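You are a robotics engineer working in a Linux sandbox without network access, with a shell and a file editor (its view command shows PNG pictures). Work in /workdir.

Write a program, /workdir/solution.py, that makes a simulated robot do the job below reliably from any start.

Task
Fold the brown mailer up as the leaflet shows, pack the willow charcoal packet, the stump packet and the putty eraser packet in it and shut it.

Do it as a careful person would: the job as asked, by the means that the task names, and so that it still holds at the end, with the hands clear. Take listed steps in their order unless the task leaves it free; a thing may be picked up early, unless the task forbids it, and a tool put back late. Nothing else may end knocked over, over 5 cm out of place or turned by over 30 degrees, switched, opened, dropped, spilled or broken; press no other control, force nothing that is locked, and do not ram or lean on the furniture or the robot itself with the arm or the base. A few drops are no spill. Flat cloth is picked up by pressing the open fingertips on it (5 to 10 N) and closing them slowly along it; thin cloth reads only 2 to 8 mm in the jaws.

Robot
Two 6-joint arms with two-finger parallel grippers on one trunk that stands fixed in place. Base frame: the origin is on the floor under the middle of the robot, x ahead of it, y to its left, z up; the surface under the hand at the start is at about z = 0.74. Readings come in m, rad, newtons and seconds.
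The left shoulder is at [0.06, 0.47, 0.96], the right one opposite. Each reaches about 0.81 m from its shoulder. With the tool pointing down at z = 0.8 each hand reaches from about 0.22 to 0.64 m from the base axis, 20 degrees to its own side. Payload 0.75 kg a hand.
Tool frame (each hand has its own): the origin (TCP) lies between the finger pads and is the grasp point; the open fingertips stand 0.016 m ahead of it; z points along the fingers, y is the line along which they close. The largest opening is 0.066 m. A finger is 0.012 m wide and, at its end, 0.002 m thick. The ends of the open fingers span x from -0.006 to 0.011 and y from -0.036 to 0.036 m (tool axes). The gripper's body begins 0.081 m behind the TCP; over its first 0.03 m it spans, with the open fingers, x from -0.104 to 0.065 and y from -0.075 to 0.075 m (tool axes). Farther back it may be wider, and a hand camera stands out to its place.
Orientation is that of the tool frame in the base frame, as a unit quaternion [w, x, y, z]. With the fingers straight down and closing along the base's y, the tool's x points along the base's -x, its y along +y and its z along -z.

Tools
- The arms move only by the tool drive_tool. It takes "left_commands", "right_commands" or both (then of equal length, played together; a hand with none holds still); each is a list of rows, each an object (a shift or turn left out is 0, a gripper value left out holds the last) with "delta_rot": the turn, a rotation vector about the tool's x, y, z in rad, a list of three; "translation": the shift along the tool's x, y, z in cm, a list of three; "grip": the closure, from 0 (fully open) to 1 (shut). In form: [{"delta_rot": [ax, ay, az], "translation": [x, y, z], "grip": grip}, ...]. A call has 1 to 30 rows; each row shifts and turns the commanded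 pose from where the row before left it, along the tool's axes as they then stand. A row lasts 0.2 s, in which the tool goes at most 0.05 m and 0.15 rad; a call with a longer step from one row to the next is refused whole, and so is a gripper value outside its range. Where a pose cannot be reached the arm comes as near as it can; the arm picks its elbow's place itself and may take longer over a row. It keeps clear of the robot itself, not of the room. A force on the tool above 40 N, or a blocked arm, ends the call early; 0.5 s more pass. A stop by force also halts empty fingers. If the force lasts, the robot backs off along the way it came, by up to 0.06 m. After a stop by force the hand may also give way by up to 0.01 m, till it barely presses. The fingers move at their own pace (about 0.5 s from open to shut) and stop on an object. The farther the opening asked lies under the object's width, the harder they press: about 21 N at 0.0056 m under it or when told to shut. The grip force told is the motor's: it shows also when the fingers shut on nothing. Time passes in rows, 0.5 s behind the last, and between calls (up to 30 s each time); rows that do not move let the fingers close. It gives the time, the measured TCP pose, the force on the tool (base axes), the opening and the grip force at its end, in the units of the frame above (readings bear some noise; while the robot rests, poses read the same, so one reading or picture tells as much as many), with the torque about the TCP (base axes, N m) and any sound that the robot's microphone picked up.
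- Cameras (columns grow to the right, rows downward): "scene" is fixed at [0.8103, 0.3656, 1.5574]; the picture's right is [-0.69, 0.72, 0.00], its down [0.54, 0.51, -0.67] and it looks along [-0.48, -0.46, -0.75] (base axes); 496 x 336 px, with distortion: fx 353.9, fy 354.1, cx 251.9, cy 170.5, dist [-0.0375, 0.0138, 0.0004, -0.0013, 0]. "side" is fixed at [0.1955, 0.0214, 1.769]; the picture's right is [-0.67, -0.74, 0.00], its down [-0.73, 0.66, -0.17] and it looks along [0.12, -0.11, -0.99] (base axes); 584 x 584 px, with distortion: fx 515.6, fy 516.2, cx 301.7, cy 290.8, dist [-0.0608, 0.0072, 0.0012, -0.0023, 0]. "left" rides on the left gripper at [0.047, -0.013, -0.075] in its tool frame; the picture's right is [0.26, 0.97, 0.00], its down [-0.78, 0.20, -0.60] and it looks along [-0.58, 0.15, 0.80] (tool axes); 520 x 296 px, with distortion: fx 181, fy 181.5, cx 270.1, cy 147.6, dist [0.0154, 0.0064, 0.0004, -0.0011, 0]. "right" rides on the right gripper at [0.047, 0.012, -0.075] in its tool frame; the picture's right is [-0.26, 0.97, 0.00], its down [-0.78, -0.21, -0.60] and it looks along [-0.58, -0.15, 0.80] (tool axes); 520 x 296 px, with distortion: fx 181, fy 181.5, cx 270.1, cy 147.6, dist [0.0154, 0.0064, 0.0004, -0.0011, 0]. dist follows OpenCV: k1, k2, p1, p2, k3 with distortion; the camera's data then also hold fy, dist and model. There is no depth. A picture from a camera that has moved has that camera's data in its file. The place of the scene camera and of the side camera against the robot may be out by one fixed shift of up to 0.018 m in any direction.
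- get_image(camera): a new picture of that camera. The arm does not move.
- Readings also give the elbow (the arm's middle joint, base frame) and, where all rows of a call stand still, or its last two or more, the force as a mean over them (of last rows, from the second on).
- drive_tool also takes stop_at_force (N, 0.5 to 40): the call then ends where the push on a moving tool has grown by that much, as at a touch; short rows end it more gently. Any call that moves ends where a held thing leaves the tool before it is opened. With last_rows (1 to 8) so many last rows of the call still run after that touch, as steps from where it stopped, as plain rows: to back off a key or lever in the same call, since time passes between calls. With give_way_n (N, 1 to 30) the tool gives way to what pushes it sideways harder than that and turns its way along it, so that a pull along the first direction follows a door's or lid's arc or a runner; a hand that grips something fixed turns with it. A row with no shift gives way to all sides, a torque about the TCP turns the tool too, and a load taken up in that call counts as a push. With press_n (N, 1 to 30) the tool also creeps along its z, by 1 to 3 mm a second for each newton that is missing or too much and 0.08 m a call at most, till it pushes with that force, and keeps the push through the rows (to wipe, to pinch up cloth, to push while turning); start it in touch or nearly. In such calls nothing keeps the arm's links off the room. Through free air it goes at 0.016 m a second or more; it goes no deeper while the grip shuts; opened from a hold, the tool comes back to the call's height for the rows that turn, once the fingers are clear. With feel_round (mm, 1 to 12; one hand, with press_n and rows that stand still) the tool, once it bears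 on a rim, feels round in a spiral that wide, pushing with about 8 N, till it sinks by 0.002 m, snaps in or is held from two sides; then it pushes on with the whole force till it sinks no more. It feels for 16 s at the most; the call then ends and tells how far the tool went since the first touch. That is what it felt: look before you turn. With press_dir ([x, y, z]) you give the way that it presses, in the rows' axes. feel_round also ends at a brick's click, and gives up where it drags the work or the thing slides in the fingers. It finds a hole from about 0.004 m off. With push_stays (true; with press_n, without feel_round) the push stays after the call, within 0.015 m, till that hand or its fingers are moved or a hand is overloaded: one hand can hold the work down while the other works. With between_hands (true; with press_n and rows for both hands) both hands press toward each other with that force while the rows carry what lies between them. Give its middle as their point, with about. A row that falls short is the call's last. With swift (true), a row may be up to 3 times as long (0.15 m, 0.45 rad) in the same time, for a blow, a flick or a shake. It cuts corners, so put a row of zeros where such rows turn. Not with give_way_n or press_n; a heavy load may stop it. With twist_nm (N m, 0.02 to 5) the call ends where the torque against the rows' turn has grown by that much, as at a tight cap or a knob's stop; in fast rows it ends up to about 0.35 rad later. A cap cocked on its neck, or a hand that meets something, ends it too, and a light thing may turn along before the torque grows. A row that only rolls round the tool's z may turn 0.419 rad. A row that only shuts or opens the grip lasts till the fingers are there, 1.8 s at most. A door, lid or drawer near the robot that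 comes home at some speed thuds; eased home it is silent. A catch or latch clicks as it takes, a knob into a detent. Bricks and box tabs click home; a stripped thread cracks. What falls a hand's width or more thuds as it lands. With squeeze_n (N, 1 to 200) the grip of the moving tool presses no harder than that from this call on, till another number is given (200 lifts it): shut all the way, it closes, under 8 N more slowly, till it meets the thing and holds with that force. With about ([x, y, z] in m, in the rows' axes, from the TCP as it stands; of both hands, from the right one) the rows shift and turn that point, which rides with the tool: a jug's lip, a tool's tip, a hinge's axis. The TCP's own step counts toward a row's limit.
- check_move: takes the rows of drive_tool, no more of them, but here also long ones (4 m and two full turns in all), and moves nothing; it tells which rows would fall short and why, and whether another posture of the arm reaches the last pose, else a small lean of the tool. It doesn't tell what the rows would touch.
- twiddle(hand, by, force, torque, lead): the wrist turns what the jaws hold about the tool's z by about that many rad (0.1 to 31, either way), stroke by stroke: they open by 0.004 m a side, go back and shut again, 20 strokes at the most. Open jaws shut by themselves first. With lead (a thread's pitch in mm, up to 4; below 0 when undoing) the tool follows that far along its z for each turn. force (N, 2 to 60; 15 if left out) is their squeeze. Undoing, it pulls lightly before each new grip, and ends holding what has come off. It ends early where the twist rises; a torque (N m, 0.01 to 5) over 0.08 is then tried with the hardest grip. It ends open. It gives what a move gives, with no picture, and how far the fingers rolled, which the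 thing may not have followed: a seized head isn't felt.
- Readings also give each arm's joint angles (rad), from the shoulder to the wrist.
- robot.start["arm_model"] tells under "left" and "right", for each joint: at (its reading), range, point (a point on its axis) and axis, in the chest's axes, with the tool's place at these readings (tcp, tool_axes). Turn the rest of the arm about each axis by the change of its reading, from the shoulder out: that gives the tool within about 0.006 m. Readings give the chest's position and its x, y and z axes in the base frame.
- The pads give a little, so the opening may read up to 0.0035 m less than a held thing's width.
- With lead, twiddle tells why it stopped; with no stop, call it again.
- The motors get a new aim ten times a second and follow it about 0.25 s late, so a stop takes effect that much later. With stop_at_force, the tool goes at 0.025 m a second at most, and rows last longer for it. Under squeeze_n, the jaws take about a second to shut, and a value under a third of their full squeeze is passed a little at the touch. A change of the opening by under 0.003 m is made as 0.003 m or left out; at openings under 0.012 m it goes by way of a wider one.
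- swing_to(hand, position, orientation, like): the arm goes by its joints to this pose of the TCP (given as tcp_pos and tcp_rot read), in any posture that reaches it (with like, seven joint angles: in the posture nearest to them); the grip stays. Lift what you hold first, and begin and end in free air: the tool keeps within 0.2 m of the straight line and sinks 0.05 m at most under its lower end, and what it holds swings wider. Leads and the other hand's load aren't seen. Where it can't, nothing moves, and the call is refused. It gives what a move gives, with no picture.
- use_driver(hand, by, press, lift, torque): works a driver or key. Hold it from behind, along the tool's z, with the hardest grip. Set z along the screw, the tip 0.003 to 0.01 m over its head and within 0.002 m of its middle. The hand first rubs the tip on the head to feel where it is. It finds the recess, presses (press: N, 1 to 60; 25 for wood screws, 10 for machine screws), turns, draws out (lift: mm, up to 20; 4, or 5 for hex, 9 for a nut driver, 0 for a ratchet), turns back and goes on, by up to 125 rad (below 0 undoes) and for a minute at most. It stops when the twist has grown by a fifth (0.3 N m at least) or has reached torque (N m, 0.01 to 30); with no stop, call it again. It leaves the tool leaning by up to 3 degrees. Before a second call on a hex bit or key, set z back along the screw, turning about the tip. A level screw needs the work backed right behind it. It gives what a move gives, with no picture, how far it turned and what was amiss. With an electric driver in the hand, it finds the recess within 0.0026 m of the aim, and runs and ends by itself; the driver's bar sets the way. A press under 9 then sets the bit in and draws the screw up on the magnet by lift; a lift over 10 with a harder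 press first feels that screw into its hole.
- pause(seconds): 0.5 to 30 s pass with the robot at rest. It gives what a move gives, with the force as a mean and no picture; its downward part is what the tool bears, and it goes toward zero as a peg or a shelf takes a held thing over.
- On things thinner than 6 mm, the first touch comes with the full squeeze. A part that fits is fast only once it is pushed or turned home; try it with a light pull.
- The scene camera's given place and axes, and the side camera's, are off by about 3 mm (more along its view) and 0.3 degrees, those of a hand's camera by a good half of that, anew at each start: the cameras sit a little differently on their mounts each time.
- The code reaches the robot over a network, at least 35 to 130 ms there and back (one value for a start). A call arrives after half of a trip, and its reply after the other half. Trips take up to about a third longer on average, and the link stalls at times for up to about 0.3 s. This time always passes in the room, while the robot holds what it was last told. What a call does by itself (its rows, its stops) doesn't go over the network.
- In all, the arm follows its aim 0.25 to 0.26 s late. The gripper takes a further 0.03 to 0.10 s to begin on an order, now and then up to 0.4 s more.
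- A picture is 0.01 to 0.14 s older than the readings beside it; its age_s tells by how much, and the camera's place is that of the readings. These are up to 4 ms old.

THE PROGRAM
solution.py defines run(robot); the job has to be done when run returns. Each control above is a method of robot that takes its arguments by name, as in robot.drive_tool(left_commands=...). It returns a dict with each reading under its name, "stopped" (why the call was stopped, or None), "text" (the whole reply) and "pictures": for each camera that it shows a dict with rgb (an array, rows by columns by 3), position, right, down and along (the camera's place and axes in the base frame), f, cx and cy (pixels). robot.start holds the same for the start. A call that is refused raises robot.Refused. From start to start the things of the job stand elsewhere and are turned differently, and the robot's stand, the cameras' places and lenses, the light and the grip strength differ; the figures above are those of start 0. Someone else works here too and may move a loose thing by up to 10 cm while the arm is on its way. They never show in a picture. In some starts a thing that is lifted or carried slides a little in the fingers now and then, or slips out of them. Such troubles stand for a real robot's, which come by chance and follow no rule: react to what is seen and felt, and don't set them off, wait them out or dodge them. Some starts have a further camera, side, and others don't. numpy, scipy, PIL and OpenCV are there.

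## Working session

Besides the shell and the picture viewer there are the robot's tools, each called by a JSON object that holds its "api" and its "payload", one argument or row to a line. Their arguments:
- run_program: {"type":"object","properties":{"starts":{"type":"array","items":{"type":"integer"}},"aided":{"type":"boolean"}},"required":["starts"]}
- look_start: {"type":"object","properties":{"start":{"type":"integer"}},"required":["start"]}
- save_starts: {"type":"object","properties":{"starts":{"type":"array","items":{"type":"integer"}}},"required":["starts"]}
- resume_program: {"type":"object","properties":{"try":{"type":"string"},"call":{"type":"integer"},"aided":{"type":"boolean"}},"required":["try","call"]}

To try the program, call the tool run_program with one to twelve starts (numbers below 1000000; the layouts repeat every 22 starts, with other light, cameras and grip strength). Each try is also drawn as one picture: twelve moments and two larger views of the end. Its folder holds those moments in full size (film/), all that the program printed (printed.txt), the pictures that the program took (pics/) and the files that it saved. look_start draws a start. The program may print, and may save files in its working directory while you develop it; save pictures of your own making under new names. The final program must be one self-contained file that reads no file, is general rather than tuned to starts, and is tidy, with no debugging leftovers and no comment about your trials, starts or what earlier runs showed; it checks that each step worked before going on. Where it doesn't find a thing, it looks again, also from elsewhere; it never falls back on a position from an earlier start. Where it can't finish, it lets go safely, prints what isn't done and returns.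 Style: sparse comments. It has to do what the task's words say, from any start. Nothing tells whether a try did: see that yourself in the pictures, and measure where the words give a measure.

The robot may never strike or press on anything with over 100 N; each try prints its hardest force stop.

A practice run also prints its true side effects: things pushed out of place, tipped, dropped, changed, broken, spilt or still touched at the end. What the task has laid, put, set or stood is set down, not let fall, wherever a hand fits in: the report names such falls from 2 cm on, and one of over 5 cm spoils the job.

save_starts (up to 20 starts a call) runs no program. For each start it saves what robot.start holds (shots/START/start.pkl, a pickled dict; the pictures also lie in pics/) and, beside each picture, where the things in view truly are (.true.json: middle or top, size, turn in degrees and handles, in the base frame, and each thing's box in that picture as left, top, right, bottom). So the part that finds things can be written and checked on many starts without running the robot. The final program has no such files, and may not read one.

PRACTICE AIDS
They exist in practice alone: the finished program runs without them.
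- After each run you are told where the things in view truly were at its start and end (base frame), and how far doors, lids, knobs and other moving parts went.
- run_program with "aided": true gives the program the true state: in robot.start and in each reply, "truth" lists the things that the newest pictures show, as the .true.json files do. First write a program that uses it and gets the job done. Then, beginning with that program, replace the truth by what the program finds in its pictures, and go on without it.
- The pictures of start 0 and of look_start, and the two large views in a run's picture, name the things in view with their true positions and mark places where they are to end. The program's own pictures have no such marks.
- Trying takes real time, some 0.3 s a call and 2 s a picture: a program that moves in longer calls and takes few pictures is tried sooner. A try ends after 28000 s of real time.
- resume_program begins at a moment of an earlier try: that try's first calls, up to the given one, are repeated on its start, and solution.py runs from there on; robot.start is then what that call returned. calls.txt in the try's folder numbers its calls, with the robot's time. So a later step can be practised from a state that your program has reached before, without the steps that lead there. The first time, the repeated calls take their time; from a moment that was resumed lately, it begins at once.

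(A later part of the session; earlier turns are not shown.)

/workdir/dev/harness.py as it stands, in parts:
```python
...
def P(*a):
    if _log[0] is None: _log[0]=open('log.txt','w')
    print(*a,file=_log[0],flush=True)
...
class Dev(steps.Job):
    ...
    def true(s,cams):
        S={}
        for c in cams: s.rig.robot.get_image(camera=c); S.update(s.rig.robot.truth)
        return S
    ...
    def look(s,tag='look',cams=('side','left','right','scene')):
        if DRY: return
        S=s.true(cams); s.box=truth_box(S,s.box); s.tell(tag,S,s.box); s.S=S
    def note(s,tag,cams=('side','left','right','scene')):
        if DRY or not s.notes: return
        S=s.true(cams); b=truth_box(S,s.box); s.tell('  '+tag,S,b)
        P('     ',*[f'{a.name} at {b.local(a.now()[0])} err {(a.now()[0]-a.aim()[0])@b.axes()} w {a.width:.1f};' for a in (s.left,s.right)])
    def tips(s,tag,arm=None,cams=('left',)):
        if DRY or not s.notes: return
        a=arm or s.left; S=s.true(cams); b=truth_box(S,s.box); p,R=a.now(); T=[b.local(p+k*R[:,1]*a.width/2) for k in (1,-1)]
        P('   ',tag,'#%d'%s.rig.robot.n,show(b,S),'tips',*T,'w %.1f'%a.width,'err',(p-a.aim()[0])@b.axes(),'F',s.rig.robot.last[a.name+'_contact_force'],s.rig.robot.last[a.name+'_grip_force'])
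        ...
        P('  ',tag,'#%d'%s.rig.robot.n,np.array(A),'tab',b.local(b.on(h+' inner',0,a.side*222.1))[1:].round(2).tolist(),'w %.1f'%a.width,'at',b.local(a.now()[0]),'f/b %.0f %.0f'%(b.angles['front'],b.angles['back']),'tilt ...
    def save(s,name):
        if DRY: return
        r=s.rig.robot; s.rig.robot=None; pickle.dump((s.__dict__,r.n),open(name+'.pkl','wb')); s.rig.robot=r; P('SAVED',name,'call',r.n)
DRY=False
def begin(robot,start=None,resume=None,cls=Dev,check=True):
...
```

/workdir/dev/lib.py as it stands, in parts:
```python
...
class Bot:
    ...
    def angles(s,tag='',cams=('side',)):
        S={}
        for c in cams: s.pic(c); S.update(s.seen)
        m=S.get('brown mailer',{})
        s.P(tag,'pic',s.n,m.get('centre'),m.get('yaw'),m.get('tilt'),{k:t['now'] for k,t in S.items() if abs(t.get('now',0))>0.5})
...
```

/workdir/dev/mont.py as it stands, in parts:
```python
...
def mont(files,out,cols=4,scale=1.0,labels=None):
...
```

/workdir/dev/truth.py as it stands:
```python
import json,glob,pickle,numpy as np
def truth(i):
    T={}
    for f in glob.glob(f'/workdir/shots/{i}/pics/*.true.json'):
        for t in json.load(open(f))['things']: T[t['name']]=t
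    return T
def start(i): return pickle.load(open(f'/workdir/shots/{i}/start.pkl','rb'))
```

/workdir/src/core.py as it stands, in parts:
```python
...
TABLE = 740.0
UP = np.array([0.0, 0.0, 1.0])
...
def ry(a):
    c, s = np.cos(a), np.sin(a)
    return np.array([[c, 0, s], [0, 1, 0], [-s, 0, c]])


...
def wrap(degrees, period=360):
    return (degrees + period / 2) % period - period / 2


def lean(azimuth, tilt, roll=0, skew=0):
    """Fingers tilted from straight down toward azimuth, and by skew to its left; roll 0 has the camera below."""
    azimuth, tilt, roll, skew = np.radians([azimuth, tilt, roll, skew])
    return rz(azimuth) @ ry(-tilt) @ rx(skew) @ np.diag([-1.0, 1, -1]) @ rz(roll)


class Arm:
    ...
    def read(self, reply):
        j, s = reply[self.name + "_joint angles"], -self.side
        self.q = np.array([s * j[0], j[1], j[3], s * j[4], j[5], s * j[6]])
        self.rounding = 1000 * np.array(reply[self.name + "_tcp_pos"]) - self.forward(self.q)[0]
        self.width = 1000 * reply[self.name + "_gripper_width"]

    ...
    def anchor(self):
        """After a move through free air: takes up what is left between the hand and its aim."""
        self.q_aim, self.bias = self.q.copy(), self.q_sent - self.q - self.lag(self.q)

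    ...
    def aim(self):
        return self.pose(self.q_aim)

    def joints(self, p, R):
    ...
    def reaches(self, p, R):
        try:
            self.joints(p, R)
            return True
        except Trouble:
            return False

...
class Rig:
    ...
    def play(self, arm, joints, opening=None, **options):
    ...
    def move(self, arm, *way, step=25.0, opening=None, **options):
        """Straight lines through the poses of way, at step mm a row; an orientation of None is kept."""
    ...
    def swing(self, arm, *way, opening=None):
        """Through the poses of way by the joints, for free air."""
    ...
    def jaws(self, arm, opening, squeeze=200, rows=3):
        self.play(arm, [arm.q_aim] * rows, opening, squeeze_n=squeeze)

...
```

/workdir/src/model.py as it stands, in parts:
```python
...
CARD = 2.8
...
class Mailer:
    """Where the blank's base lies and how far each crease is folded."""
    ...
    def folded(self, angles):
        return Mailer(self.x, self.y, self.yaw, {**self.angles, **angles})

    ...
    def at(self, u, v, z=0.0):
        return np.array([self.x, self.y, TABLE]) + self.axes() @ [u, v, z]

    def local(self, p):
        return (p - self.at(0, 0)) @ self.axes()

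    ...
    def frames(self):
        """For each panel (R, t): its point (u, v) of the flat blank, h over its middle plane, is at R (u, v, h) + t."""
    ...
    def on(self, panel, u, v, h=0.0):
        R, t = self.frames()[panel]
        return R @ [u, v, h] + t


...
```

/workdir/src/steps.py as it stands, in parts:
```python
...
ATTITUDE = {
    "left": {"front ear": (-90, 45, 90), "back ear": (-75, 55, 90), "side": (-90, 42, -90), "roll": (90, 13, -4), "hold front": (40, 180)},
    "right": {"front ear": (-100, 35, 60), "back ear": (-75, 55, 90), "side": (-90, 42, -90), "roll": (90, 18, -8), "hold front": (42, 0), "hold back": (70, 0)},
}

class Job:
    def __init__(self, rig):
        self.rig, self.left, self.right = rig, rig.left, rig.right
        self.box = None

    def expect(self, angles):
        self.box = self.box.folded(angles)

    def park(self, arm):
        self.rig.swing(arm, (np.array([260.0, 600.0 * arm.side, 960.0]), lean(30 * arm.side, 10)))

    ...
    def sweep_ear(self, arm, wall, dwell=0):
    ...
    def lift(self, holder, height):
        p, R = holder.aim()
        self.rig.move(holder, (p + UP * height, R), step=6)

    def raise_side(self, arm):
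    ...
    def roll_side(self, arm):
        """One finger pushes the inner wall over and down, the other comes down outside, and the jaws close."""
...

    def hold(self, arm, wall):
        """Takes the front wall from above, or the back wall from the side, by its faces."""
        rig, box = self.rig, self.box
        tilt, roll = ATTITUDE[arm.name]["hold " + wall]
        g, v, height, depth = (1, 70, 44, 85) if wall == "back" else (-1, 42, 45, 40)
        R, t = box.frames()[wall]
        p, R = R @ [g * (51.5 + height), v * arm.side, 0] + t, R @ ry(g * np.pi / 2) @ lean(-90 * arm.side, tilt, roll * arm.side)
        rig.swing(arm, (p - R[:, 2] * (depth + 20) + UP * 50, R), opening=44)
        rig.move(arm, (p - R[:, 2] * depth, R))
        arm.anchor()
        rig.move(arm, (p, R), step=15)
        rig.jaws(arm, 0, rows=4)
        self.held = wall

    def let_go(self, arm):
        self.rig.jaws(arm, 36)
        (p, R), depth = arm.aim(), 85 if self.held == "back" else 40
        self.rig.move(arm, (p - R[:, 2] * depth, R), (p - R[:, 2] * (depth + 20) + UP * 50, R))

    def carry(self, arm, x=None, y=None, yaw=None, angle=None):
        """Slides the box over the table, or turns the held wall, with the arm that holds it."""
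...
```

{"api": "resume_program", "payload": {
  "try": "059_start6",
  "call": 334,
  "aided": true
}}

```text
start 6: the program ran to its end; ended at 495 s after 60 calls; force stops 0; side effects: mailer front is still touched; mailer left roll is still touched; picture: runs/060_start6/film.png
truly, at the start (base frame, m): brown mailer middle [0.311, 0.045, 0.741], turned -90.0 degrees; willow charcoal packet middle [0.506, -0.397, 0.766], turned -151.0 degrees; brown mailer inside top [0.315, 0.045, 0.743], turned -90.0 degrees; stump packet middle [0.464, -0.323, 0.766], turned -151.0 degrees; putty eraser packet middle [0.422, -0.249, 0.766], turned -151.0 degrees; brown mailer front wall middle [0.229, 0.045, 0.741], turned to 0.0 degrees (shut 90.0, open 0.0); brown mailer right front ear middle [0.23, -0.063, 0.741], turned to -0.0 degrees (shut 90.0, open 0.0); brown mailer right outer wall middle [0.311, -0.075, 0.741], turned to -0.0 degrees (shut 90.0, open 0.0); brown mailer right wall top middle [0.311, -0.11, 0.741], turned to -0.0 degrees (shut 90.0, open 0.0); brown mailer back wall middle [0.395, 0.044, 0.741], turned to -0.0 degrees (shut 90.0, open 0.0); brown mailer right back ear middle [0.393, -0.063, 0.741], turned to 0.0 degrees (shut 90.0, open 0.0); brown mailer right inner wall middle [0.311, -0.144, 0.741], turned to -0.0 degrees (shut 90.0, open 0.0); brown mailer left front ear middle [0.23, 0.152, 0.741], turned to -0.0 degrees (shut 90.0, open 0.0); brown mailer left outer wall middle [0.311, 0.165, 0.741], turned to -0.0 degrees (shut 90.0, open 0.0); brown mailer left back ear middle [0.393, 0.152, 0.741], turned to 0.0 degrees (shut 90.0, open 0.0); brown mailer lid middle [0.476, 0.044, 0.741], turned to -0.0 degrees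 (shut 90.0, open 0.0)
truly, at the end (base frame, m): brown mailer middle [0.385, 0.13, 0.749], turned -92.0 degrees; willow charcoal packet middle [0.506, -0.397, 0.766], turned -151.0 degrees; brown mailer inside top [0.389, 0.13, 0.751], turned -92.0 degrees; stump packet middle [0.464, -0.323, 0.766], turned -151.0 degrees; putty eraser packet middle [0.422, -0.249, 0.766], turned -151.0 degrees; brown mailer front wall middle [0.33, 0.131, 0.776], turned to 87.7 degrees (shut 90.0, open 0.0); brown mailer left wall top middle [0.382, 0.215, 0.813], turned to 94.2 degrees (shut 90.0, open 0.0); brown mailer left inner wall middle [0.384, 0.211, 0.782], turned to 85.1 degrees (shut 90.0, open 0.0); brown mailer left outer wall middle [0.385, 0.218, 0.782], turned to 89.5 degrees (shut 90.0, open 0.0); brown mailer back wall middle [0.434, 0.128, 0.785], turned to 89.5 degrees (shut 90.0, open 0.0); brown mailer right inner wall middle [0.38, -0.059, 0.746], turned to 0.9 degrees (shut 90.0, open 0.0); brown mailer right lid wing middle [0.425, 0.028, 0.865], turned to 0.6 degrees (shut 90.0, open 0.0); brown mailer left lid wing middle [0.43, 0.228, 0.867], turned to 0.7 degrees (shut 90.0, open 0.0); brown mailer lid middle [0.428, 0.128, 0.866], turned to -0.1 degrees (shut 90.0, open 0.0); brown mailer right wall top middle [0.381, -0.025, 0.747], turned to -0.0 degrees (shut 90.0, open 0.0); brown mailer right front ear middle [0.348, 0.036, 0.776], turned to 65.9 degrees (shut 90.0, open 0.0)
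truly, parts that move: brown mailer front wall turns from 90 (shut) to 0 (open) degrees: 0 at the start, 0 to 88.9 on the way, 87.7 at the end; brown mailer right front ear turns from 90 (shut) to 0 (open) degrees: -0 at the start, -9.9 to 147.1 on the way, 65.9 at the end; brown mailer right outer wall turns from 90 (shut) to 0 (open) degrees: -0 at the start, -0.9 to 1.4 on the way, -0.9 at the end; brown mailer right wall top turns from 90 (shut) to 0 (open) degrees: -0 at the start, -0.1 to 0.1 on the way, -0 at the end; brown mailer back wall turns from 90 (shut) to 0 (open) degrees: -0 at the start, -0 to 89.5 on the way, 89.5 at the end; brown mailer right back ear turns from 90 (shut) to 0 (open) degrees: 0 at the start, -4.1 to 139 on the way, 72.3 at the end; brown mailer right inner wall turns from 90 (shut) to 0 (open) degrees: -0 at the start, -0.3 to 1.1 on the way, 0.9 at the end; brown mailer left front ear turns from 90 (shut) to 0 (open) degrees: -0 at the start, -0 to 90 on the way, 89.4 at the end
```

```bash
cd /workdir; d=$(ls -d runs/*_start* | tail -1); echo $d; cat $d/log.txt
```

```text
runs/060_start6
look #348 t454 (395 150 -0.2) front=89 back=90 Lfe=89 Lbe=89 Louter=90 Ltop=94 Linner=85 Rfe=-10? Rbe=-4 z 0.741 tilt 0
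look #354 t456 (379 132 -1.5) front=89 back=90 Lfe=89 Lbe=89 Louter=90 Ltop=94 Linner=85 Rfe=-10? Rbe=-4 z 0.747 tilt 6
  ear #364 t466 (382 134 -0.4) front=89 back=90 Lfe=89 Lbe=89 Louter=90 Ltop=94 Linner=85 Rfe=147 Rbe=-4 z 0.748 tilt 6
      left at [-54.9  42.   48.1] err [-0.6  3.7  2.1] w 2.3; right at [-27.2 -58.9  15.9] err [ 6.5 -2.9 -0.4] w 0.0;
look #372 t470 (379 133 -1.7) front=89 back=90 Lfe=89 Lbe=89 Louter=90 Ltop=94 Linner=85 Rfe=73? Rbe=-4? z 0.748 tilt 6
  ear #386 t490 (387 134 0.8) front=87 back=90 Lfe=89 Lbe=89 Louter=90 Ltop=94 Linner=85 Rfe=94 Rbe=139 z 0.748 tilt 4
      left at [-55.8  41.7  50.6] err [2.1 2.1 4.6] w 2.3; right at [ 22.4 -57.5  16.2] err [ 3.1 -1.   0.1] w 0.0;
look #394 t495 (381 129 -1.6) front=88 back=90 Lfe=89? Lbe=89? Louter=90 Ltop=94 Linner=85 Rfe=66 Rbe=73? z 0.749 tilt 5
SAVED k call 394
```

```bash
cd /workdir; cat > solution.py <<'E'
import sys; sys.path.insert(0,'/workdir/dev')
from harness import *
def run(robot):
    J=begin(robot,resume='059_start6/j'); L,R=J.left,J.right; rig=J.rig
    J.hold(L,'front'); J.carry(L,385,115,-1); J.lift(L,-2); J.look()
    J.sweep_ear(R,'back'); J.sweep_ear(R,'front'); J.look(); J.save('k')
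    J.raise_side(R); J.lift(L,-2); J.look(); J.save('l'); J.roll_side(R); J.let_go(L); J.look(); J.save('m')
E
python3 dev/dry.py 6
```

```text
5 hold  |  | touches left inner,left top,front
5 carry  |  | touches front,left inner,left front ear,left outer,left top
5 lift  |  | touches front,left top,left inner
6 sweep_ear  | table 10 rail; roll 17 ; rail>right inner 13 [ 30. -55.  16.]; lump>right front ear 9 [ 30. -55.  16.]; rail>right wing 15 [-15. -86.  17.] | touches right back ear,right front ear
7 raise_side/lift  |  | touches front,left top,left inner
7 raise_side  | board 10 [ -25. -223.   22.] | touches 
7 lift  |  | touches front,left inner,left top,left outer
7 roll_side  |  | touches right inner,right front ear,right outer,front,right top
7 let_go  |  | touches left inner,left top,left outer
time 119
```

```bash
cd /workdir; sed -i "s/J.sweep_ear(R,'back'); J.sweep_ear(R,'front')/J.sweep_ear(R,'front'); J.sweep_ear(R,'back')/" solution.py; python3 dev/dry.py 6 | grep sweep
```

```text
6 sweep_ear  | table 10 rail; roll 17 ; rail>right wing 15 [-15. -86.  17.]; rail>right inner 13 [ 30. -55.  16.] | touches right front ear,right back ear
```

{"api": "resume_program", "payload": {
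  "try": "059_start6",
  "call": 334,
  "aided": true
}}

```text
start 6: the program crashed; ended at 539 s after 94 calls; force stops 0; side effects: mailer front is still touched; mailer right front ear is still touched; mailer left roll is still touched; picture: runs/061_start6/film.png
truly, at the start (base frame, m): brown mailer middle [0.311, 0.045, 0.741], turned -90.0 degrees; willow charcoal packet middle [0.506, -0.397, 0.766], turned -151.0 degrees; brown mailer inside top [0.315, 0.045, 0.743], turned -90.0 degrees; stump packet middle [0.464, -0.323, 0.766], turned -151.0 degrees; putty eraser packet middle [0.422, -0.249, 0.766], turned -151.0 degrees; brown mailer front wall middle [0.229, 0.045, 0.741], turned to 0.0 degrees (shut 90.0, open 0.0); brown mailer right front ear middle [0.23, -0.063, 0.741], turned to -0.0 degrees (shut 90.0, open 0.0); brown mailer right outer wall middle [0.311, -0.075, 0.741], turned to -0.0 degrees (shut 90.0, open 0.0); brown mailer right wall top middle [0.311, -0.11, 0.741], turned to -0.0 degrees (shut 90.0, open 0.0); brown mailer back wall middle [0.395, 0.044, 0.741], turned to -0.0 degrees (shut 90.0, open 0.0); brown mailer right back ear middle [0.393, -0.063, 0.741], turned to 0.0 degrees (shut 90.0, open 0.0); brown mailer right inner wall middle [0.311, -0.144, 0.741], turned to -0.0 degrees (shut 90.0, open 0.0); brown mailer left front ear middle [0.23, 0.152, 0.741], turned to -0.0 degrees (shut 90.0, open 0.0); brown mailer left outer wall middle [0.311, 0.165, 0.741], turned to -0.0 degrees (shut 90.0, open 0.0); brown mailer left back ear middle [0.393, 0.152, 0.741], turned to 0.0 degrees (shut 90.0, open 0.0); brown mailer lid middle [0.476, 0.044, 0.741], turned to -0.0 degrees (shut 90.0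, open 0.0)
truly, at the end (base frame, m): brown mailer middle [0.389, 0.114, 0.741], turned -90.0 degrees; willow charcoal packet middle [0.506, -0.397, 0.766], turned -151.0 degrees; brown mailer inside top [0.393, 0.114, 0.743], turned -90.0 degrees; stump packet middle [0.464, -0.323, 0.766], turned -151.0 degrees; putty eraser packet middle [0.422, -0.249, 0.766], turned -151.0 degrees; brown mailer right front ear middle [0.359, 0.025, 0.772], turned to 78.8 degrees (shut 90.0, open 0.0); brown mailer right back ear middle [0.419, 0.023, 0.772], turned to 73.7 degrees (shut 90.0, open 0.0); brown mailer front wall middle [0.337, 0.114, 0.773], turned to 89.5 degrees (shut 90.0, open 0.0); brown mailer left wall top middle [0.389, 0.2, 0.804], turned to 94.6 degrees (shut 90.0, open 0.0); brown mailer left inner wall middle [0.389, 0.196, 0.773], turned to 84.7 degrees (shut 90.0, open 0.0); brown mailer left outer wall middle [0.389, 0.203, 0.773], turned to 89.5 degrees (shut 90.0, open 0.0); brown mailer right outer wall middle [0.389, -0.006, 0.742], turned to 0.0 degrees (shut 90.0, open 0.0); brown mailer back wall middle [0.441, 0.114, 0.773], turned to 88.7 degrees (shut 90.0, open 0.0); brown mailer left back ear middle [0.419, 0.199, 0.772], turned to 89.4 degrees (shut 90.0, open 0.0); brown mailer right lid wing middle [0.443, 0.014, 0.854], turned to 0.6 degrees (shut 90.0, open 0.0); brown mailer lid middle [0.443, 0.114, 0.854], turned to -0.2 degrees (shut 90.0, open 0.0)
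truly, parts that move: brown mailer front wall turns from 90 (shut) to 0 (open) degrees: 0 at the start, 0 to 89.5 on the way, 89.5 at the end; brown mailer right front ear turns from 90 (shut) to 0 (open) degrees: -0 at the start, -9.9 to 150.6 on the way, 78.8 at the end; brown mailer right outer wall turns from 90 (shut) to 0 (open) degrees: -0 at the start, -0.4 to 5.6 on the way, 0 at the end; brown mailer right wall top turns from 90 (shut) to 0 (open) degrees: -0 at the start, -0.1 to 24.8 on the way, 24.8 at the end; brown mailer back wall turns from 90 (shut) to 0 (open) degrees: -0 at the start, -0 to 89.5 on the way, 88.7 at the end; brown mailer right back ear turns from 90 (shut) to 0 (open) degrees: 0 at the start, -4 to 142.4 on the way, 73.7 at the end; brown mailer right inner wall turns from 90 (shut) to 0 (open) degrees: -0 at the start, -1 to 2.5 on the way, -1 at the end; brown mailer left front ear turns from 90 (shut) to 0 (open) degrees: -0 at the start, -0 to 89.4 on the way, 89.4 at the end
Traceback (most recent call last):
  File "solution.py", line 7, in run
    J.raise_side(R); J.lift(L,-2); J.look(); J.save('l'); J.roll_side(R); J.let_go(L); J.look(); J.save('m')
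                                                          ~~~~~~~~~~~^^^
  File "/workdir/src/steps.py", line 211, in roll_side
    rig.move(arm, inner(box.at(u, s * 46, 20)), inner(box.at(u, s * 46, 9)), step=6)
    ~~~~~~~~^^^^^^^^^^^^^^^^^^^^^^^^^^^^^^^^^^^^^^^^^^^^^^^^^^^^^^^^^^^^^^^^^^^^^^^^
  File "/workdir/src/core.py", line 181, in move
    self.play(arm, joints, opening, **options)
    ~~~~~~~~~^^^^^^^^^^^^^^^^^^^^^^^^^^^^^^^^^
  File "/workdir/src/core.py", line 168, in play
    raise Trouble(f"the {arm.name} arm was held up: {reply['stopped']}")
core.Trouble: the right arm was held up: None
```

```bash
cd /workdir; d=$(ls -d runs/*_start* | tail -1); echo $d; cat $d/log.txt
```

```text
runs/061_start6
look #352 t456 (385 117 -0.6) front=89 back=90 Lfe=89 Lbe=89 Louter=90 Ltop=94 Linner=85 Rfe=-10? Rbe=-4 z 0.741 tilt 0
  ear #362 t466 (389 118 0.0) front=89 back=90 Lfe=89 Lbe=89 Louter=90 Ltop=94 Linner=85 Rfe=150 Rbe=-4 z 0.742 tilt 0
      left at [-52.8  42.1  46.9] err [3.2 2.4 2.5] w 2.3; right at [-28.4 -56.4  16.8] err [ 6.  -0.1  0.5] w 0.0;
  ear #378 t488 (391 118 1.2) front=89 back=90 Lfe=89 Lbe=89 Louter=90 Ltop=94 Linner=85 Rfe=94 Rbe=142 z 0.742 tilt 0
      left at [-53.3  41.3  47.3] err [3.8 0.2 2.9] w 2.3; right at [ 24.4 -57.5  15.7] err [ 2.4 -0.3 -0.4] w 0.0;
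look #386 t493 (389 116 0.2) front=89 back=90 Lfe=89? Lbe=89 Louter=90 Ltop=94 Linner=85 Rfe=69 Rbe=73? z 0.742 tilt 0
SAVED k call 386
    before #396 (386 115 -0.3) front=89 back=90 Lfe=89? Lbe=89 Louter=90 Ltop=94 Linner=85 Rfe=69? Rbe=73? tips [-54.3  41.6  75.5] [-52.   41.6  75.6] w 2.3 err [-0.3 -1.4  5.1] F [3.6, -2.4, -7.3] 32.9
    hooked #402 (386 116 -0.0) front=89 back=90 Lfe=89? Lbe=89 Louter=90 Ltop=94 Linner=85 Rfe=69 Rbe=74 Router=6 Rtop=3 Rinner=2 tips [-54.4  41.3  47.3] [-52.1  41.3  47.3] w 2.3 err [-0.2 -0.6  2.9] F [-5.1, 3.9, 8.1] 33.1
  side up #408 t514 (387 115 -0.2) front=88 back=89 Lfe=89 Lbe=89 Louter=90 Ltop=94 Linner=85 Rfe=70 Rbe=74 z 0.742 tilt 0
      left at [-54.2  41.1  47.3] err [ 0.3 -1.2  2.9] w 2.3; right at [-22.2 -58.9 124.5] err [ 0.7  0.3 -0.9] w 43.7;
look #418 t520 (388 115 -0.0) front=88 back=89 Lfe=89 Lbe=89 Louter=90 Ltop=94 Linner=85 Rfe=69? Rbe=73? Router=42? Rtop=25 z 0.742 tilt 0
SAVED l call 418
```

```bash
cd /workdir
cat > solution.py <<'E'
import sys; sys.path.insert(0,'/workdir/dev')
from harness import *
def run(robot):
    J=begin(robot,resume='059_start6/j'); L,R=J.left,J.right; rig=J.rig
    J.hold(L,'front'); J.carry(L,385,115,-1); J.lift(L,-2); J.look()
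    J.sweep_ear(R,'back',3); J.look()
    J.sweep_ear(R,'front',3); J.look(); J.save('k')
    J.raise_side(R); J.lift(L,-2); J.look(); J.save('l')
    if J.box.angles['right top']<10: J.roll_side(R); J.let_go(L); J.look(); J.save('m')
E
python3 dev/dry.py 6
```

```text
5 hold  |  | touches left inner,left top,front
5 carry  |  | touches front,left inner,left front ear,left outer,left top
5 lift  |  | touches front,left top,left inner
6 sweep_ear  | table 10 rail; rail>right inner 13 [ 30. -55.  16.]; lump>right front ear 9 [ 30. -55.  16.] | touches right back ear
7 sweep_ear  | roll 17 ; rail>right wing 15 [-15. -86.  17.] | touches right front ear,right back ear
8 raise_side/lift  |  | touches front,left top,left inner
8 raise_side  | board 10 [ -25. -223.   22.] | touches 
8 lift  |  | touches front,left inner,left top,left outer
9 roll_side  |  | touches right inner,right front ear,right outer,front,right top
9 let_go  |  | touches left inner,left top,left outer
time 119
```

{"api": "resume_program", "payload": {
  "try": "059_start6",
  "call": 334,
  "aided": true
}}

```text
start 6: the program ran to its end; ended at 753 s after 145 calls; force stops 0; side effects: none; picture: runs/062_start6/film.png
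truly, at the start (base frame, m): brown mailer middle [0.311, 0.045, 0.741], turned -90.0 degrees; willow charcoal packet middle [0.506, -0.397, 0.766], turned -151.0 degrees; brown mailer inside top [0.315, 0.045, 0.743], turned -90.0 degrees; stump packet middle [0.464, -0.323, 0.766], turned -151.0 degrees; putty eraser packet middle [0.422, -0.249, 0.766], turned -151.0 degrees; brown mailer front wall middle [0.229, 0.045, 0.741], turned to 0.0 degrees (shut 90.0, open 0.0); brown mailer right front ear middle [0.23, -0.063, 0.741], turned to -0.0 degrees (shut 90.0, open 0.0); brown mailer right outer wall middle [0.311, -0.075, 0.741], turned to -0.0 degrees (shut 90.0, open 0.0); brown mailer right wall top middle [0.311, -0.11, 0.741], turned to -0.0 degrees (shut 90.0, open 0.0); brown mailer back wall middle [0.395, 0.044, 0.741], turned to -0.0 degrees (shut 90.0, open 0.0); brown mailer right back ear middle [0.393, -0.063, 0.741], turned to 0.0 degrees (shut 90.0, open 0.0); brown mailer right inner wall middle [0.311, -0.144, 0.741], turned to -0.0 degrees (shut 90.0, open 0.0); brown mailer left front ear middle [0.23, 0.152, 0.741], turned to -0.0 degrees (shut 90.0, open 0.0); brown mailer left outer wall middle [0.311, 0.165, 0.741], turned to -0.0 degrees (shut 90.0, open 0.0); brown mailer left back ear middle [0.393, 0.152, 0.741], turned to 0.0 degrees (shut 90.0, open 0.0); brown mailer lid middle [0.476, 0.044, 0.741], turned to -0.0 degrees (shut 90.0, open 0.0)
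truly, at the end (base frame, m): brown mailer middle [0.392, 0.12, 0.742], turned -93.0 degrees; willow charcoal packet middle [0.506, -0.397, 0.766], turned -151.0 degrees; brown mailer inside top [0.396, 0.119, 0.743], turned -93.0 degrees; stump packet middle [0.464, -0.323, 0.766], turned -151.0 degrees; putty eraser packet middle [0.422, -0.249, 0.766], turned -151.0 degrees; brown mailer right wall top middle [0.388, 0.034, 0.805], turned to 88.9 degrees (shut 90.0, open 0.0); brown mailer right lid wing middle [0.439, 0.017, 0.854], turned to 0.6 degrees (shut 90.0, open 0.0); brown mailer left wall top middle [0.397, 0.205, 0.804], turned to 94.9 degrees (shut 90.0, open 0.0); brown mailer right front ear middle [0.358, 0.036, 0.772], turned to 89.4 degrees (shut 90.0, open 0.0); brown mailer right inner wall middle [0.388, 0.038, 0.774], turned to 90.5 degrees (shut 90.0, open 0.0); brown mailer right outer wall middle [0.387, 0.031, 0.773], turned to 89.6 degrees (shut 90.0, open 0.0); brown mailer left front ear middle [0.367, 0.206, 0.772], turned to 89.4 degrees (shut 90.0, open 0.0); brown mailer left lid wing middle [0.449, 0.217, 0.854], turned to 0.7 degrees (shut 90.0, open 0.0); brown mailer lid middle [0.444, 0.117, 0.854], turned to -0.2 degrees (shut 90.0, open 0.0); brown mailer left inner wall middle [0.396, 0.201, 0.773], turned to 84.4 degrees (shut 90.0, open 0.0); brown mailer left outer wall middle [0.397, 0.208, 0.773], turned to 89.6 degrees (shut 90.0, open 0.0)
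truly, parts that move: brown mailer front wall turns from 90 (shut) to 0 (open) degrees: 0 at the start, 0 to 89.1 on the way, 89.1 at the end; brown mailer right front ear turns from 90 (shut) to 0 (open) degrees: -0 at the start, -9.9 to 147 on the way, 89.4 at the end; brown mailer right outer wall turns from 90 (shut) to 0 (open) degrees: -0 at the start, -0 to 90.4 on the way, 89.6 at the end; brown mailer right wall top turns from 90 (shut) to 0 (open) degrees: -0 at the start, -0.1 to 98.8 on the way, 88.9 at the end; brown mailer back wall turns from 90 (shut) to 0 (open) degrees: -0 at the start, -0 to 89.6 on the way, 89.6 at the end; brown mailer right back ear turns from 90 (shut) to 0 (open) degrees: 0 at the start, -4 to 148.2 on the way, 89.4 at the end; brown mailer right inner wall turns from 90 (shut) to 0 (open) degrees: -0 at the start, -0.3 to 108.9 on the way, 90.5 at the end; brown mailer left front ear turns from 90 (shut) to 0 (open) degrees: -0 at the start, -0 to 89.4 on the way, 89.4 at the end
```

```bash
cd /workdir; d=$(ls -d runs/*_start* | tail -1); echo $d; cat $d/log.txt
```

```text
runs/062_start6
look #352 t456 (386 117 -0.9) front=89 back=90 Lfe=89 Lbe=89 Louter=90 Ltop=94 Linner=85 Rfe=-10? Rbe=-4 z 0.741 tilt 0
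  ear #367 t564 (388 116 0.0) front=89 back=90 Lfe=89 Lbe=89 Louter=90 Ltop=94 Linner=85 Rfe=-10 Rbe=148 z 0.742 tilt 0
      left at [-53.4  41.   46.9] err [ 1.7 -0.9  2.5] w 2.3; right at [ 26.  -53.5  13.4] err [-0.1  1.1 -2.7] w 0.0;
look #375 t569 (388 116 0.1) front=89 back=90 Lfe=89? Lbe=89 Louter=90 Ltop=94 Linner=85 Rfe=-10? Rbe=73? z 0.742 tilt 0
  ear #390 t678 (390 117 -0.3) front=89 back=90 Lfe=89 Lbe=89 Louter=90 Ltop=94 Linner=85 Rfe=147 Rbe=89 z 0.742 tilt 0
      left at [-53.3  41.1  47. ] err [3.5 0.1 2.6] w 2.3; right at [-26.  -56.5  12.2] err [ 4.8 -0.8 -4.2] w 0.0;
look #398 t683 (390 117 -0.4) front=89 back=90 Lfe=89 Lbe=89 Louter=90 Ltop=94 Linner=85 Rfe=88 Rbe=73? z 0.742 tilt 0
SAVED k call 398
    before #408 (386 114 -0.9) front=89 back=90 Lfe=89 Lbe=89 Louter=90 Ltop=94 Linner=85 Rfe=88? Rbe=73? tips [-54.6  41.1  73.3] [-52.3  41.1  73.4] w 2.3 err [-0.2 -1.6  3. ] F [4.2, -3.2, -7.3] 33.2
    hooked #414 (385 115 -0.8) front=89 back=90 Lfe=89? Lbe=89 Louter=90 Ltop=94 Linner=85 Rfe=88 Rbe=89 Router=6 Rtop=3 Rinner=3 tips [-54.8  41.3  47. ] [-52.5  41.3  47. ] w 2.3 err [-0.8 -0.5  2.6] F [-2.0, 2.6, 9.1] 32.6
  side up #420 t703 (387 116 -0.3) front=89 back=90? Lfe=89 Lbe=89 Louter=90 Ltop=94 Linner=85 Rfe=90 Rbe=73? Router=90 Rtop=8 Rinner=6 z 0.742 tilt 0
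      left at [-53.   40.8  47. ] err [ 0.8 -1.1  2.6] w 2.3; right at [-22.4 -60.4 126.5] err [-0.4 -1.5  1.1] w 44.1;
look #430 t709 (387 115 -0.1) front=89 back=90 Lfe=89 Lbe=89 Louter=90 Ltop=94 Linner=85 Rfe=88? Rbe=73? Router=42? z 0.742 tilt 0
SAVED l call 430
   down #441 [89.8 98.8 49.7] tab [-48.12, 8.87] w 48.0 at [ -9.9 -72.7  18.9] f/b 88 90 tilt 0 
   shut #448 [ 89.9  71.2 108.9] tab [-81.93, 2.57] w 8.6 at [ -6.4 -83.2  16.7] f/b 88 90 tilt 0 
   tilted #453 [ 90.4  73.5 106.7] tab [-81.95, 2.25] w 10.1 at [ -6.1 -83.9  17.5] f/b 88 90 tilt 1 
   open #456 [ 89.7  76.3 102.9] tab [-80.75, 2.02] w 24.2 at [ -3.1 -86.9  12. ] f/b 88 90 tilt 1 
  call 468 ['heard: click']
   pressed #469 [90.4 88.6 90.8] tab [-80.79, 0.47] w 0.0 at [ -6.3 -81.9  69.2] f/b 88 90 tilt 0 
look #479 t752 (392 120 -3.1) front=88? back=90? Lfe=89 Lbe=89? Louter=90 Ltop=95 Linner=84 Rfe=89 Rbe=90? Router=90 Rtop=89 Rinner=90 z 0.742 tilt 0
SAVED m call 479
```

```bash
cd /workdir
cat runs/059_start6/log.txt; ls runs/062_start6 runs/062_start6/film; ls runs/062_start6/pics | tail -5; cat dev/mont.py
```

```text
   down #299 [90.1 98.7 45. ] tab [43.62, 11.66] w 48.8 at [-10.1  68.3   7.8] f/b 87 89 tilt 0 
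   shut #306 [ 90.   70.5 109.6] tab [81.95, 2.64] w 8.6 at [-10.1  86.9   8. ] f/b 87 90 tilt 0 
  call 310 ['heard: click']
   tilted #311 [ 90.4  79.5 100.8] tab [81.9, 1.55] w 11.3 at [-10.   87.9   7.4] f/b 87 90 tilt 0 
   open #314 [89.6 79.5 99.7] tab [80.67, 1.66] w 24.6 at [-8.5 88.   6.3] f/b 88 90 tilt 0 
   pressed #323 [90.4 94.2 85.6] tab [81.26, -0.2] w 0.0 at [-2.8 81.3 64.3] f/b 88 90 tilt 0 
   end #326 [90.  94.2 85.1] tab [80.69, -0.15] w 0.0 at [-20.3  82.8 128. ] f/b 88 90 tilt 0 ['outer']
look #334 t440 (394 149 -0.9) front=88 back=89? Lfe=89 Lbe=89 Louter=90 Ltop=94 Linner=85 Rfe=-10? Rbe=-4 z 0.741 tilt 0
SAVED j call 334
runs/062_start6:
calls.txt
film
film.png
k.pkl
l.pkl
log.txt
m.pkl
pics
printed.txt
solution.py

runs/062_start6/film:
00_440s.png
01_440s.png
02_502s.png
03_533s.png
04_564s.png
05_569s.png
06_678s.png
07_679s.png
08_703s.png
09_709s.png
10_752s.png
11_753s.png
527_left.png
528_right.json
528_right.png
529_scene.json
529_scene.png
import sys,cv2,numpy as np
def mont(files,out,cols=4,scale=1.0,labels=None):
    ims=[cv2.imread(f) if isinstance(f,str) else f for f in files]
    ims=[cv2.resize(i,None,fx=scale,fy=scale,interpolation=cv2.INTER_AREA if scale<1 else cv2.INTER_CUBIC) for i in ims]
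    h=max(i.shape[0] for i in ims); w=max(i.shape[1] for i in ims)
    rows=(len(ims)+cols-1)//cols
    M=np.zeros((rows*h,cols*w,3),np.uint8)
    for k,i in enumerate(ims):
        r,c=divmod(k,cols); M[r*h:r*h+i.shape[0],c*w:c*w+i.shape[1]]=i
        lab=labels[k] if labels else (files[k].split('/')[-1] if isinstance(files[k],str) else str(k))
        cv2.putText(M,str(lab),(c*w+3,r*h+14),0,0.45,(0,255,255),1)
    cv2.imwrite(out,M)
if __name__=='__main__':
    mont(sys.argv[4:],sys.argv[1],int(sys.argv[2]),float(sys.argv[3]))
```

View /workdir/runs/062_start6/film.png

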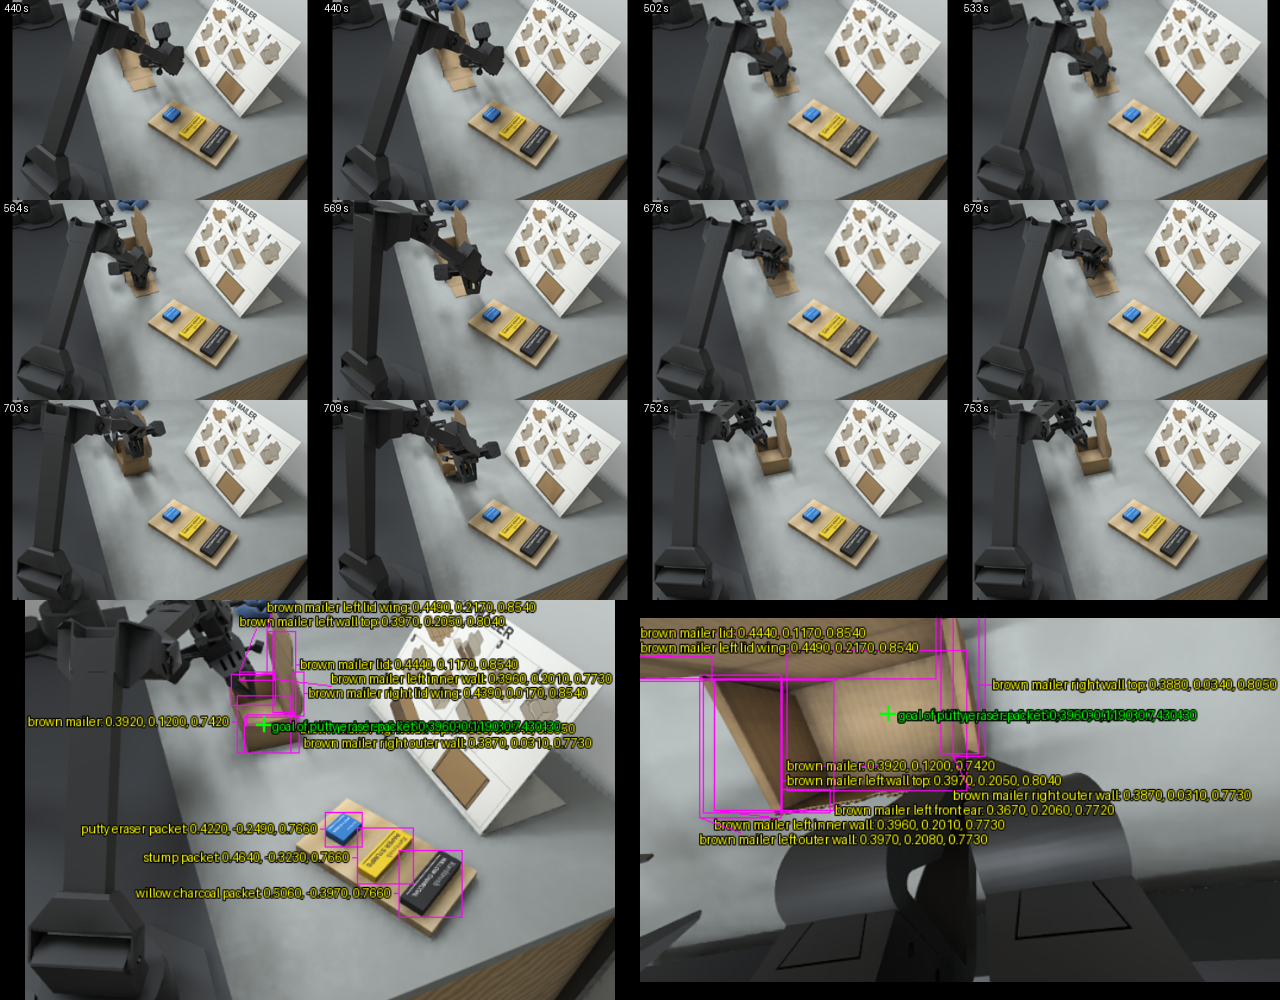

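```bash
cd /workdir; grep -oh "[A-Za-z]*=-[0-9]*" runs/*/log.txt | sort | uniq -c | sort -t= -k2 -n | head -12; cat dev/feas.py
```

```text
      1 Lwing=-51
      1 Lwing=-41
      1 Lbackear=-30
      1 Lwing=-29
      2 Lbackear=-28
     14 Lwing=-28
     26 Lwing=-27
      1 Lfrontear=-26
      1 Rbackear=-25
      1 Rbackear=-24
      1 Rfrontear=-24
      1 Lfrontear=-23
"reach feasibility of single ops over stations"
import sys,pickle; sys.path[:0]=['/workdir/src','/workdir/dev']
import harness; harness.DRY=True
from harness import *
st=pickle.load(open('/workdir/shots/6/start.pkl','rb'))
class R0(Rig):
    def __init__(s): s.left,s.right=Arm('left',st),Arm('right',st); s.Q=[]
    def play(s,arm,joints,opening=None,**k): s.Q+=[(arm,q) for q in joints]; arm.q_aim=joints[-1]; arm.q=joints[-1]; arm.rounding=0
    def swing(s,arm,*way,opening=None): s.play(arm,[arm.joints(*w) for w in way])
def test(op,x,y,yaw,ang):
    J=Dev(R0()); J.box=Mailer(x,y,yaw).folded(ang); J.unpin=lambda:None
    try: op(J)
    except Trouble as e: return '   --   '
    Q=np.array([q for a,q in J.rig.Q]); d=np.degrees
    return '%2d,%2d,%2d'%(min(99,d(Q[:,4].min())),min(99,174-d(abs(Q[:,[3,5]]).max())),min(99,d(1.21-Q[:,1].max())))
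def table(name,op,ang,xs=(375,),ys=(120,160,200,225,250,280),yaws=(-30,-20,-10,0,10,20)):
    for x in xs:
        print(name,'x',x,'(q4 min, roll margin, q1 margin); cols yaw',yaws)
        for y in ys: print('  ',y,'  '.join(test(op,x,y,w,ang) for w in yaws))
UPW={'front':85,'back':85,'left inner':19,'right inner':19}
if __name__=='__main__':
    table('roll L',lambda J:J.roll_side(J.left),{**UPW,'left outer':42})
    table('ears L',lambda J:(J.sweep_ear(J.left,'front'),J.sweep_ear(J.left,'back')),UPW)
    table('raise L',lambda J:J.raise_side(J.left),UPW)
    table('ears R',lambda J:(J.sweep_ear(J.right,'front'),J.sweep_ear(J.right,'back')),UPW)
    table('raise R',lambda J:J.raise_side(J.right),UPW)
    table('roll R',lambda J:J.roll_side(J.right),{**UPW,'right outer':42},ys=(60,100,120,140,160,180))
    table('pin',lambda J:J.pin(6,-72),UPW)
    table('back',lambda J:(J.pinch_up('left wing',177,131.7,-90,14),J.raise_back(),J.flatten_back()),{})
    table('front',lambda J:(J.pinch_up('front',-115,25,90),J.flatten_front()),{})
    table('pinch R',lambda J:J.pinch_up('right inner',25,-220,90),{})
    table('pinch L',lambda J:J.pinch_up('left inner',25,220,-90),{})
```

```bash
cd /workdir; python3 - <<'E'
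import re
s=open('src/steps.py').read()
i=s.index('    def hold(self, arm, wall):')
s=s[:i]+'''    def hold(self, arm, panel):
        """Takes the front wall from above, or the back wall or the lid from the side, by its faces."""
        rig, box = self.rig, self.box
        tilt, roll = ATTITUDE[arm.name]["hold " + panel]
        u, v, depth = HOLDS[panel]
        R, t = box.frames()[panel]
        p, R = R @ [u, v * arm.side, 0] + t, R @ ry(np.sign(u) * np.pi / 2) @ lean(-90 * arm.side, tilt, roll * arm.side)
        rig.swing(arm, (p - R[:, 2] * (depth + 20) + UP * 50, R), opening=44)
        rig.move(arm, (p - R[:, 2] * depth, R))
        arm.anchor()
        rig.move(arm, (p, R), step=15)
        rig.jaws(arm, 0, rows=4)
        arm.holds = panel

    def let_go(self, arm):
        self.rig.jaws(arm, 36)
        (p, R), depth = arm.aim(), HOLDS[arm.holds][2]
        self.rig.move(arm, (p - R[:, 2] * depth, R), (p - R[:, 2] * (depth + 20) + UP * 50, R))
        arm.holds = None

    def carry(self, arm, x=None, y=None, yaw=None, angle=None):
        """Slides the box over the table, or turns the held panel, with the arm that holds it."""
        box, panel, (p, R) = self.box, arm.holds, arm.aim()
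        R0, t0 = box.frames()[panel]
        old = np.array([box.x, box.y, box.yaw, box.angles[panel]])
        new, way = np.array([a if b is None else b for a, b in zip(old, (x, y, yaw, angle))]), []
        for *place, angle in np.linspace(old, new, 9)[1:]:
            self.box = Mailer(*place, {**box.angles, panel: angle})
            R1, t1 = self.box.frames()[panel]
            way.append((R1 @ R0.T @ (p - t0) + t1, R1 @ R0.T @ R))
        self.rig.move(arm, *way, step=10)

    def pack(self, centre, yaw, level, tilt=22):
        arm, rig, box = self.right, self.rig, self.box
        goal = box.at(0, 0, CARD + 16 * level + 6)
        p = centre - UP * 2
        options = [(lean(yaw + end, tilt, roll), box.lean(90, tilt, roll)) for roll in (180, 0) for end in (0, 180)]
        R, R_box = next(o for o in options if arm.reaches(p, o[0]) and arm.reaches(goal, o[1]))
        rig.swing(arm, (p + UP * 110, R), opening=62)
        rig.move(arm, (p + UP * 30, R))
        arm.anchor()
        rig.move(arm, (p, R), step=6)
        rig.jaws(arm, 0, squeeze=8, rows=1)
        width = arm.width
        self.tips("gripped", arm, ("right",))
        rig.move(arm, (p + UP * 20, R), (p + UP * 75, R), step=15)
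        over = np.r_[goal[:2], TABLE + 100]
        rig.swing(arm, (over, R_box))
        rig.move(arm, (over - UP * 15, R_box), step=8)
        arm.anchor()
        self.tips("over", arm, ("right",))
        rig.move(arm, (goal + UP * 10, R_box), (goal, R_box), step=6)
        self.tips("down", arm, ("right",))
        rig.jaws(arm, width + 7, rows=2)
        rig.move(arm, (over + UP * 20, R_box), step=12)

    def pinch_wing(self, arm):
        """One finger sweeps the wing round, the other passes behind the lid, and the jaws press the wing flat."""
        rig, box, s = self.rig, self.box, arm.side
        panel, (tilt, roll) = arm.name + " wing", ATTITUDE[arm.name]["hold lid"]
        F = box.frames()["lid"][0]
        R, forward = F @ ry(np.pi / 2) @ lean(-90 * s, tilt, roll * s), F[:, 2]

        def push(a, radius=36):
            return box.folded({panel: a}).on(panel, 165, s * (77.1 + radius), -3) - forward * 30, R

        p = push(0)[0] - forward * 32
        rig.swing(arm, (p - R[:, 2] * 60 + UP * 50, R), opening=60)
        rig.move(arm, (p - R[:, 2] * 40, R), (p, R))
        arm.anchor()
        rig.move(arm, *[push(a) for a in range(0, 131, 10)], step=8)
        self.note("wing")
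        gaps = np.arange(56, 7, -4)
        way = []
        for w in gaps:
            n = min(w - 2, 30 * (w + 8) / 68)
            way.append(arm.joints(box.on("lid", 165, s * (77.1 - np.sqrt(36 ** 2 - n ** 2)), n - w / 2), R))
        rig.play(arm, way, gaps)
        rig.jaws(arm, 0, rows=2)
        arm.holds = "lid"
        self.expect({panel: 170})
'''
s=s.replace('"hold front": (40, 180)}','"hold front": (40, 180), "hold lid": (70, 0)}').replace('"hold back": (70, 0)}','"hold back": (70, 0), "hold lid": (70, 0)}')
s=s.replace('\n\nclass Job:','HOLDS = {"front": (-96.5, 42, 40), "back": (95.5, 70, 85), "lid": (165, 58, 95)}\n\n\nclass Job:')
open('src/steps.py','w').write(s)
s=open('dev/harness.py').read()
s=s.replace("    def save(s,name):","""    def packets(s,tag=''):
        if DRY: S={t['name']:t for t in s.rig.robot.start['truth']}
        else: S=s.true(('right','scene','side'))
        K={k.split()[0]:(1000*np.array(t['centre']),t['yaw']) for k,t in S.items() if 'packet' in k and 'goal' not in k}
        if not DRY: P(tag,*[f"{k} {s.box.local(c)} {wrap(y-s.box.yaw-90,180):.0f};" for k,(c,y) in K.items()])
        return K
    def save(s,name):""")
open('dev/harness.py','w').write(s)
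E
cat > solution.py <<'E'
import sys; sys.path.insert(0,'/workdir/dev')
from harness import *
def run(robot):
    J=begin(robot,resume='062_start6/m'); L,R=J.left,J.right; rig=J.rig
    J.hold(L,'front'); J.carry(L,360,100,-5); J.lift(L,-2); J.look()
    J.hold(R,'lid'); J.carry(R,angle=-65); J.note('lid back'); J.carry(R,angle=-28); J.let_go(R); J.let_go(L); J.park(L); J.look()
    K=J.packets()
    for i,k in enumerate(('willow','stump','putty')):
        J.pack(*K[k],i); J.look(); J.packets()
    J.save('n')
E
python3 dev/dry.py 6
```

```text
5 hold  |  | touches left inner,front,left top
5 carry  | rail>left wing 15 [-28.  60.  46.] | touches left inner,left front ear,left outer,left top,front
5 lift  |  | touches front,left top
6 hold  |  | touches lid,right wing
6 carry  |  | touches right wing,lid
6 let_go  |  | touches left inner
9 pack  | board 0 [ 189. -482.   36.]; rail>tuck 1 [ 48. -85.  88.]; rail>lid 1 [-0.  0.  9.]; rail>right wing 3 [-0. -0. 24.] | touches right wing,lid,tuck
time 101
```

```bash
cd /workdir; cat dev/cam.py; ls runs/062_start6/pics | head -12; head -c 900 runs/062_start6/pics/$(ls runs/062_start6/pics | grep side.json | head -1); sed -n 350,372p runs/062_start6/calls.txt
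```

```text
import json,cv2,numpy as np
from scipy.spatial.transform import Rotation as Rot
def load(path):
    c=json.load(open(path+'.json')); c={k:(np.array(v) if isinstance(v,list) else v) for k,v in c.items()}
    c['rgb']=cv2.imread(path+'.png')[:,:,::-1].copy(); return c
def camR(c):
    R=np.array([c['right'],c['down'],c['along']]).T
    u,_,vt=np.linalg.svd(R); return u@vt
def proj(c,P,R=None,p=None):
    R=camR(c) if R is None else R; p=c['position'] if p is None else p
    X=(np.asarray(P)-p)@R; x=X[...,0]/X[...,2]; y=X[...,1]/X[...,2]
    k1,k2,p1,p2,k3=c['dist']; r2=x*x+y*y; s=1+k1*r2+k2*r2*r2+k3*r2**3
    return np.stack([c['f']*(x*s+2*p1*x*y+p2*(r2+2*x*x))+c['cx'],c['fy']*(y*s+p1*(r2+2*y*y)+2*p2*x*y)+c['cy']],-1)
def ray(c,uv,R=None):
    R=camR(c) if R is None else R
    K=np.array([[c['f'],0,c['cx']],[0,c['fy'],c['cy']],[0,0,1]])
    n=cv2.undistortPoints(np.array(uv,float).reshape(-1,1,2),K,np.array(c['dist'],float)).reshape(-1,2)
    return np.c_[n,np.ones(len(n))]@R.T
def onplane(c,uv,z,R=None,p=None):
    d=ray(c,uv,R); p=c['position'] if p is None else p
    return p+d*((z-p[2])/d[:,2])[:,None]
def rect(c,ctr,yaw,z,ur,vr,res,R=None,p=None):
    us=np.arange(ur[1],ur[0],-res); vs=np.arange(vr[1],vr[0],-res)
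    V,U=np.meshgrid(vs,us); a=np.radians(yaw)
    P=np.stack([ctr[0]+U*np.cos(a)-V*np.sin(a),ctr[1]+U*np.sin(a)+V*np.cos(a),U*0+z],-1)
    m=proj(c,P,R,p).astype(np.float32)
    return cv2.remap(c['rgb'],m[...,0],m[...,1],cv2.INTER_CUBIC)
378_scene.json
378_scene.png
393_side.json
393_side.png
394_left.json
394_left.png
395_right.json
395_right.png
396_scene.json
396_scene.png
411_side.json
411_side.png
{"position": [0.1356, 0.0386, 1.7526], "right": [-0.6602, -0.7511, 0.0], "down": [-0.7216, 0.6344, -0.2772], "along": [0.2082, -0.183, -0.9608], "f": 600.6, "cx": 301.7, "cy": 290.8, "fy": 601.3, "dist": [-0.0608, 0.0072, 0.0012, -0.0023, 0], "model": "radial", "age_s": 0.101}350 456.1 s get_image
351 456.2 s get_image
352 456.3 s get_image
353 456.4 s check_move
354 463.0 s drive_tool
355 463.1 s check_move
356 465.5 s drive_tool
357 465.6 s check_move
358 467.2 s drive_tool
359 467.3 s check_move
360 471.7 s drive_tool
361 502.3 s pause
362 532.9 s pause
363 563.5 s pause
364 563.6 s get_image
365 563.7 s get_image
366 563.8 s get_image
367 563.9 s get_image
368 564.0 s check_move
369 566.8 s drive_tool
370 566.9 s check_move
371 568.7 s drive_tool
372 568.8 s get_image
```

```bash
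cd /workdir; ls runs/062_start6/pics/*side.png | xargs -n1 basename | tr '\n' ' '; python3 - <<'E'
import sys; sys.path[:0]=['/workdir/dev']
import cv2,glob,numpy as np
from mont import mont
F=sorted(glob.glob('/workdir/runs/062_start6/pics/*side.png'))
mont([cv2.imread(f)[130:430,100:420] for f in (F[3],F[-3],F[-1])],'/workdir/v/a.png',3,1.6,['a','b','c'])
E
```

```text
393_side.png 411_side.png 419_side.png 436_side.png 444_side.png 456_side.png 462_side.png 466_side.png 476_side.png 526_side.png 
```

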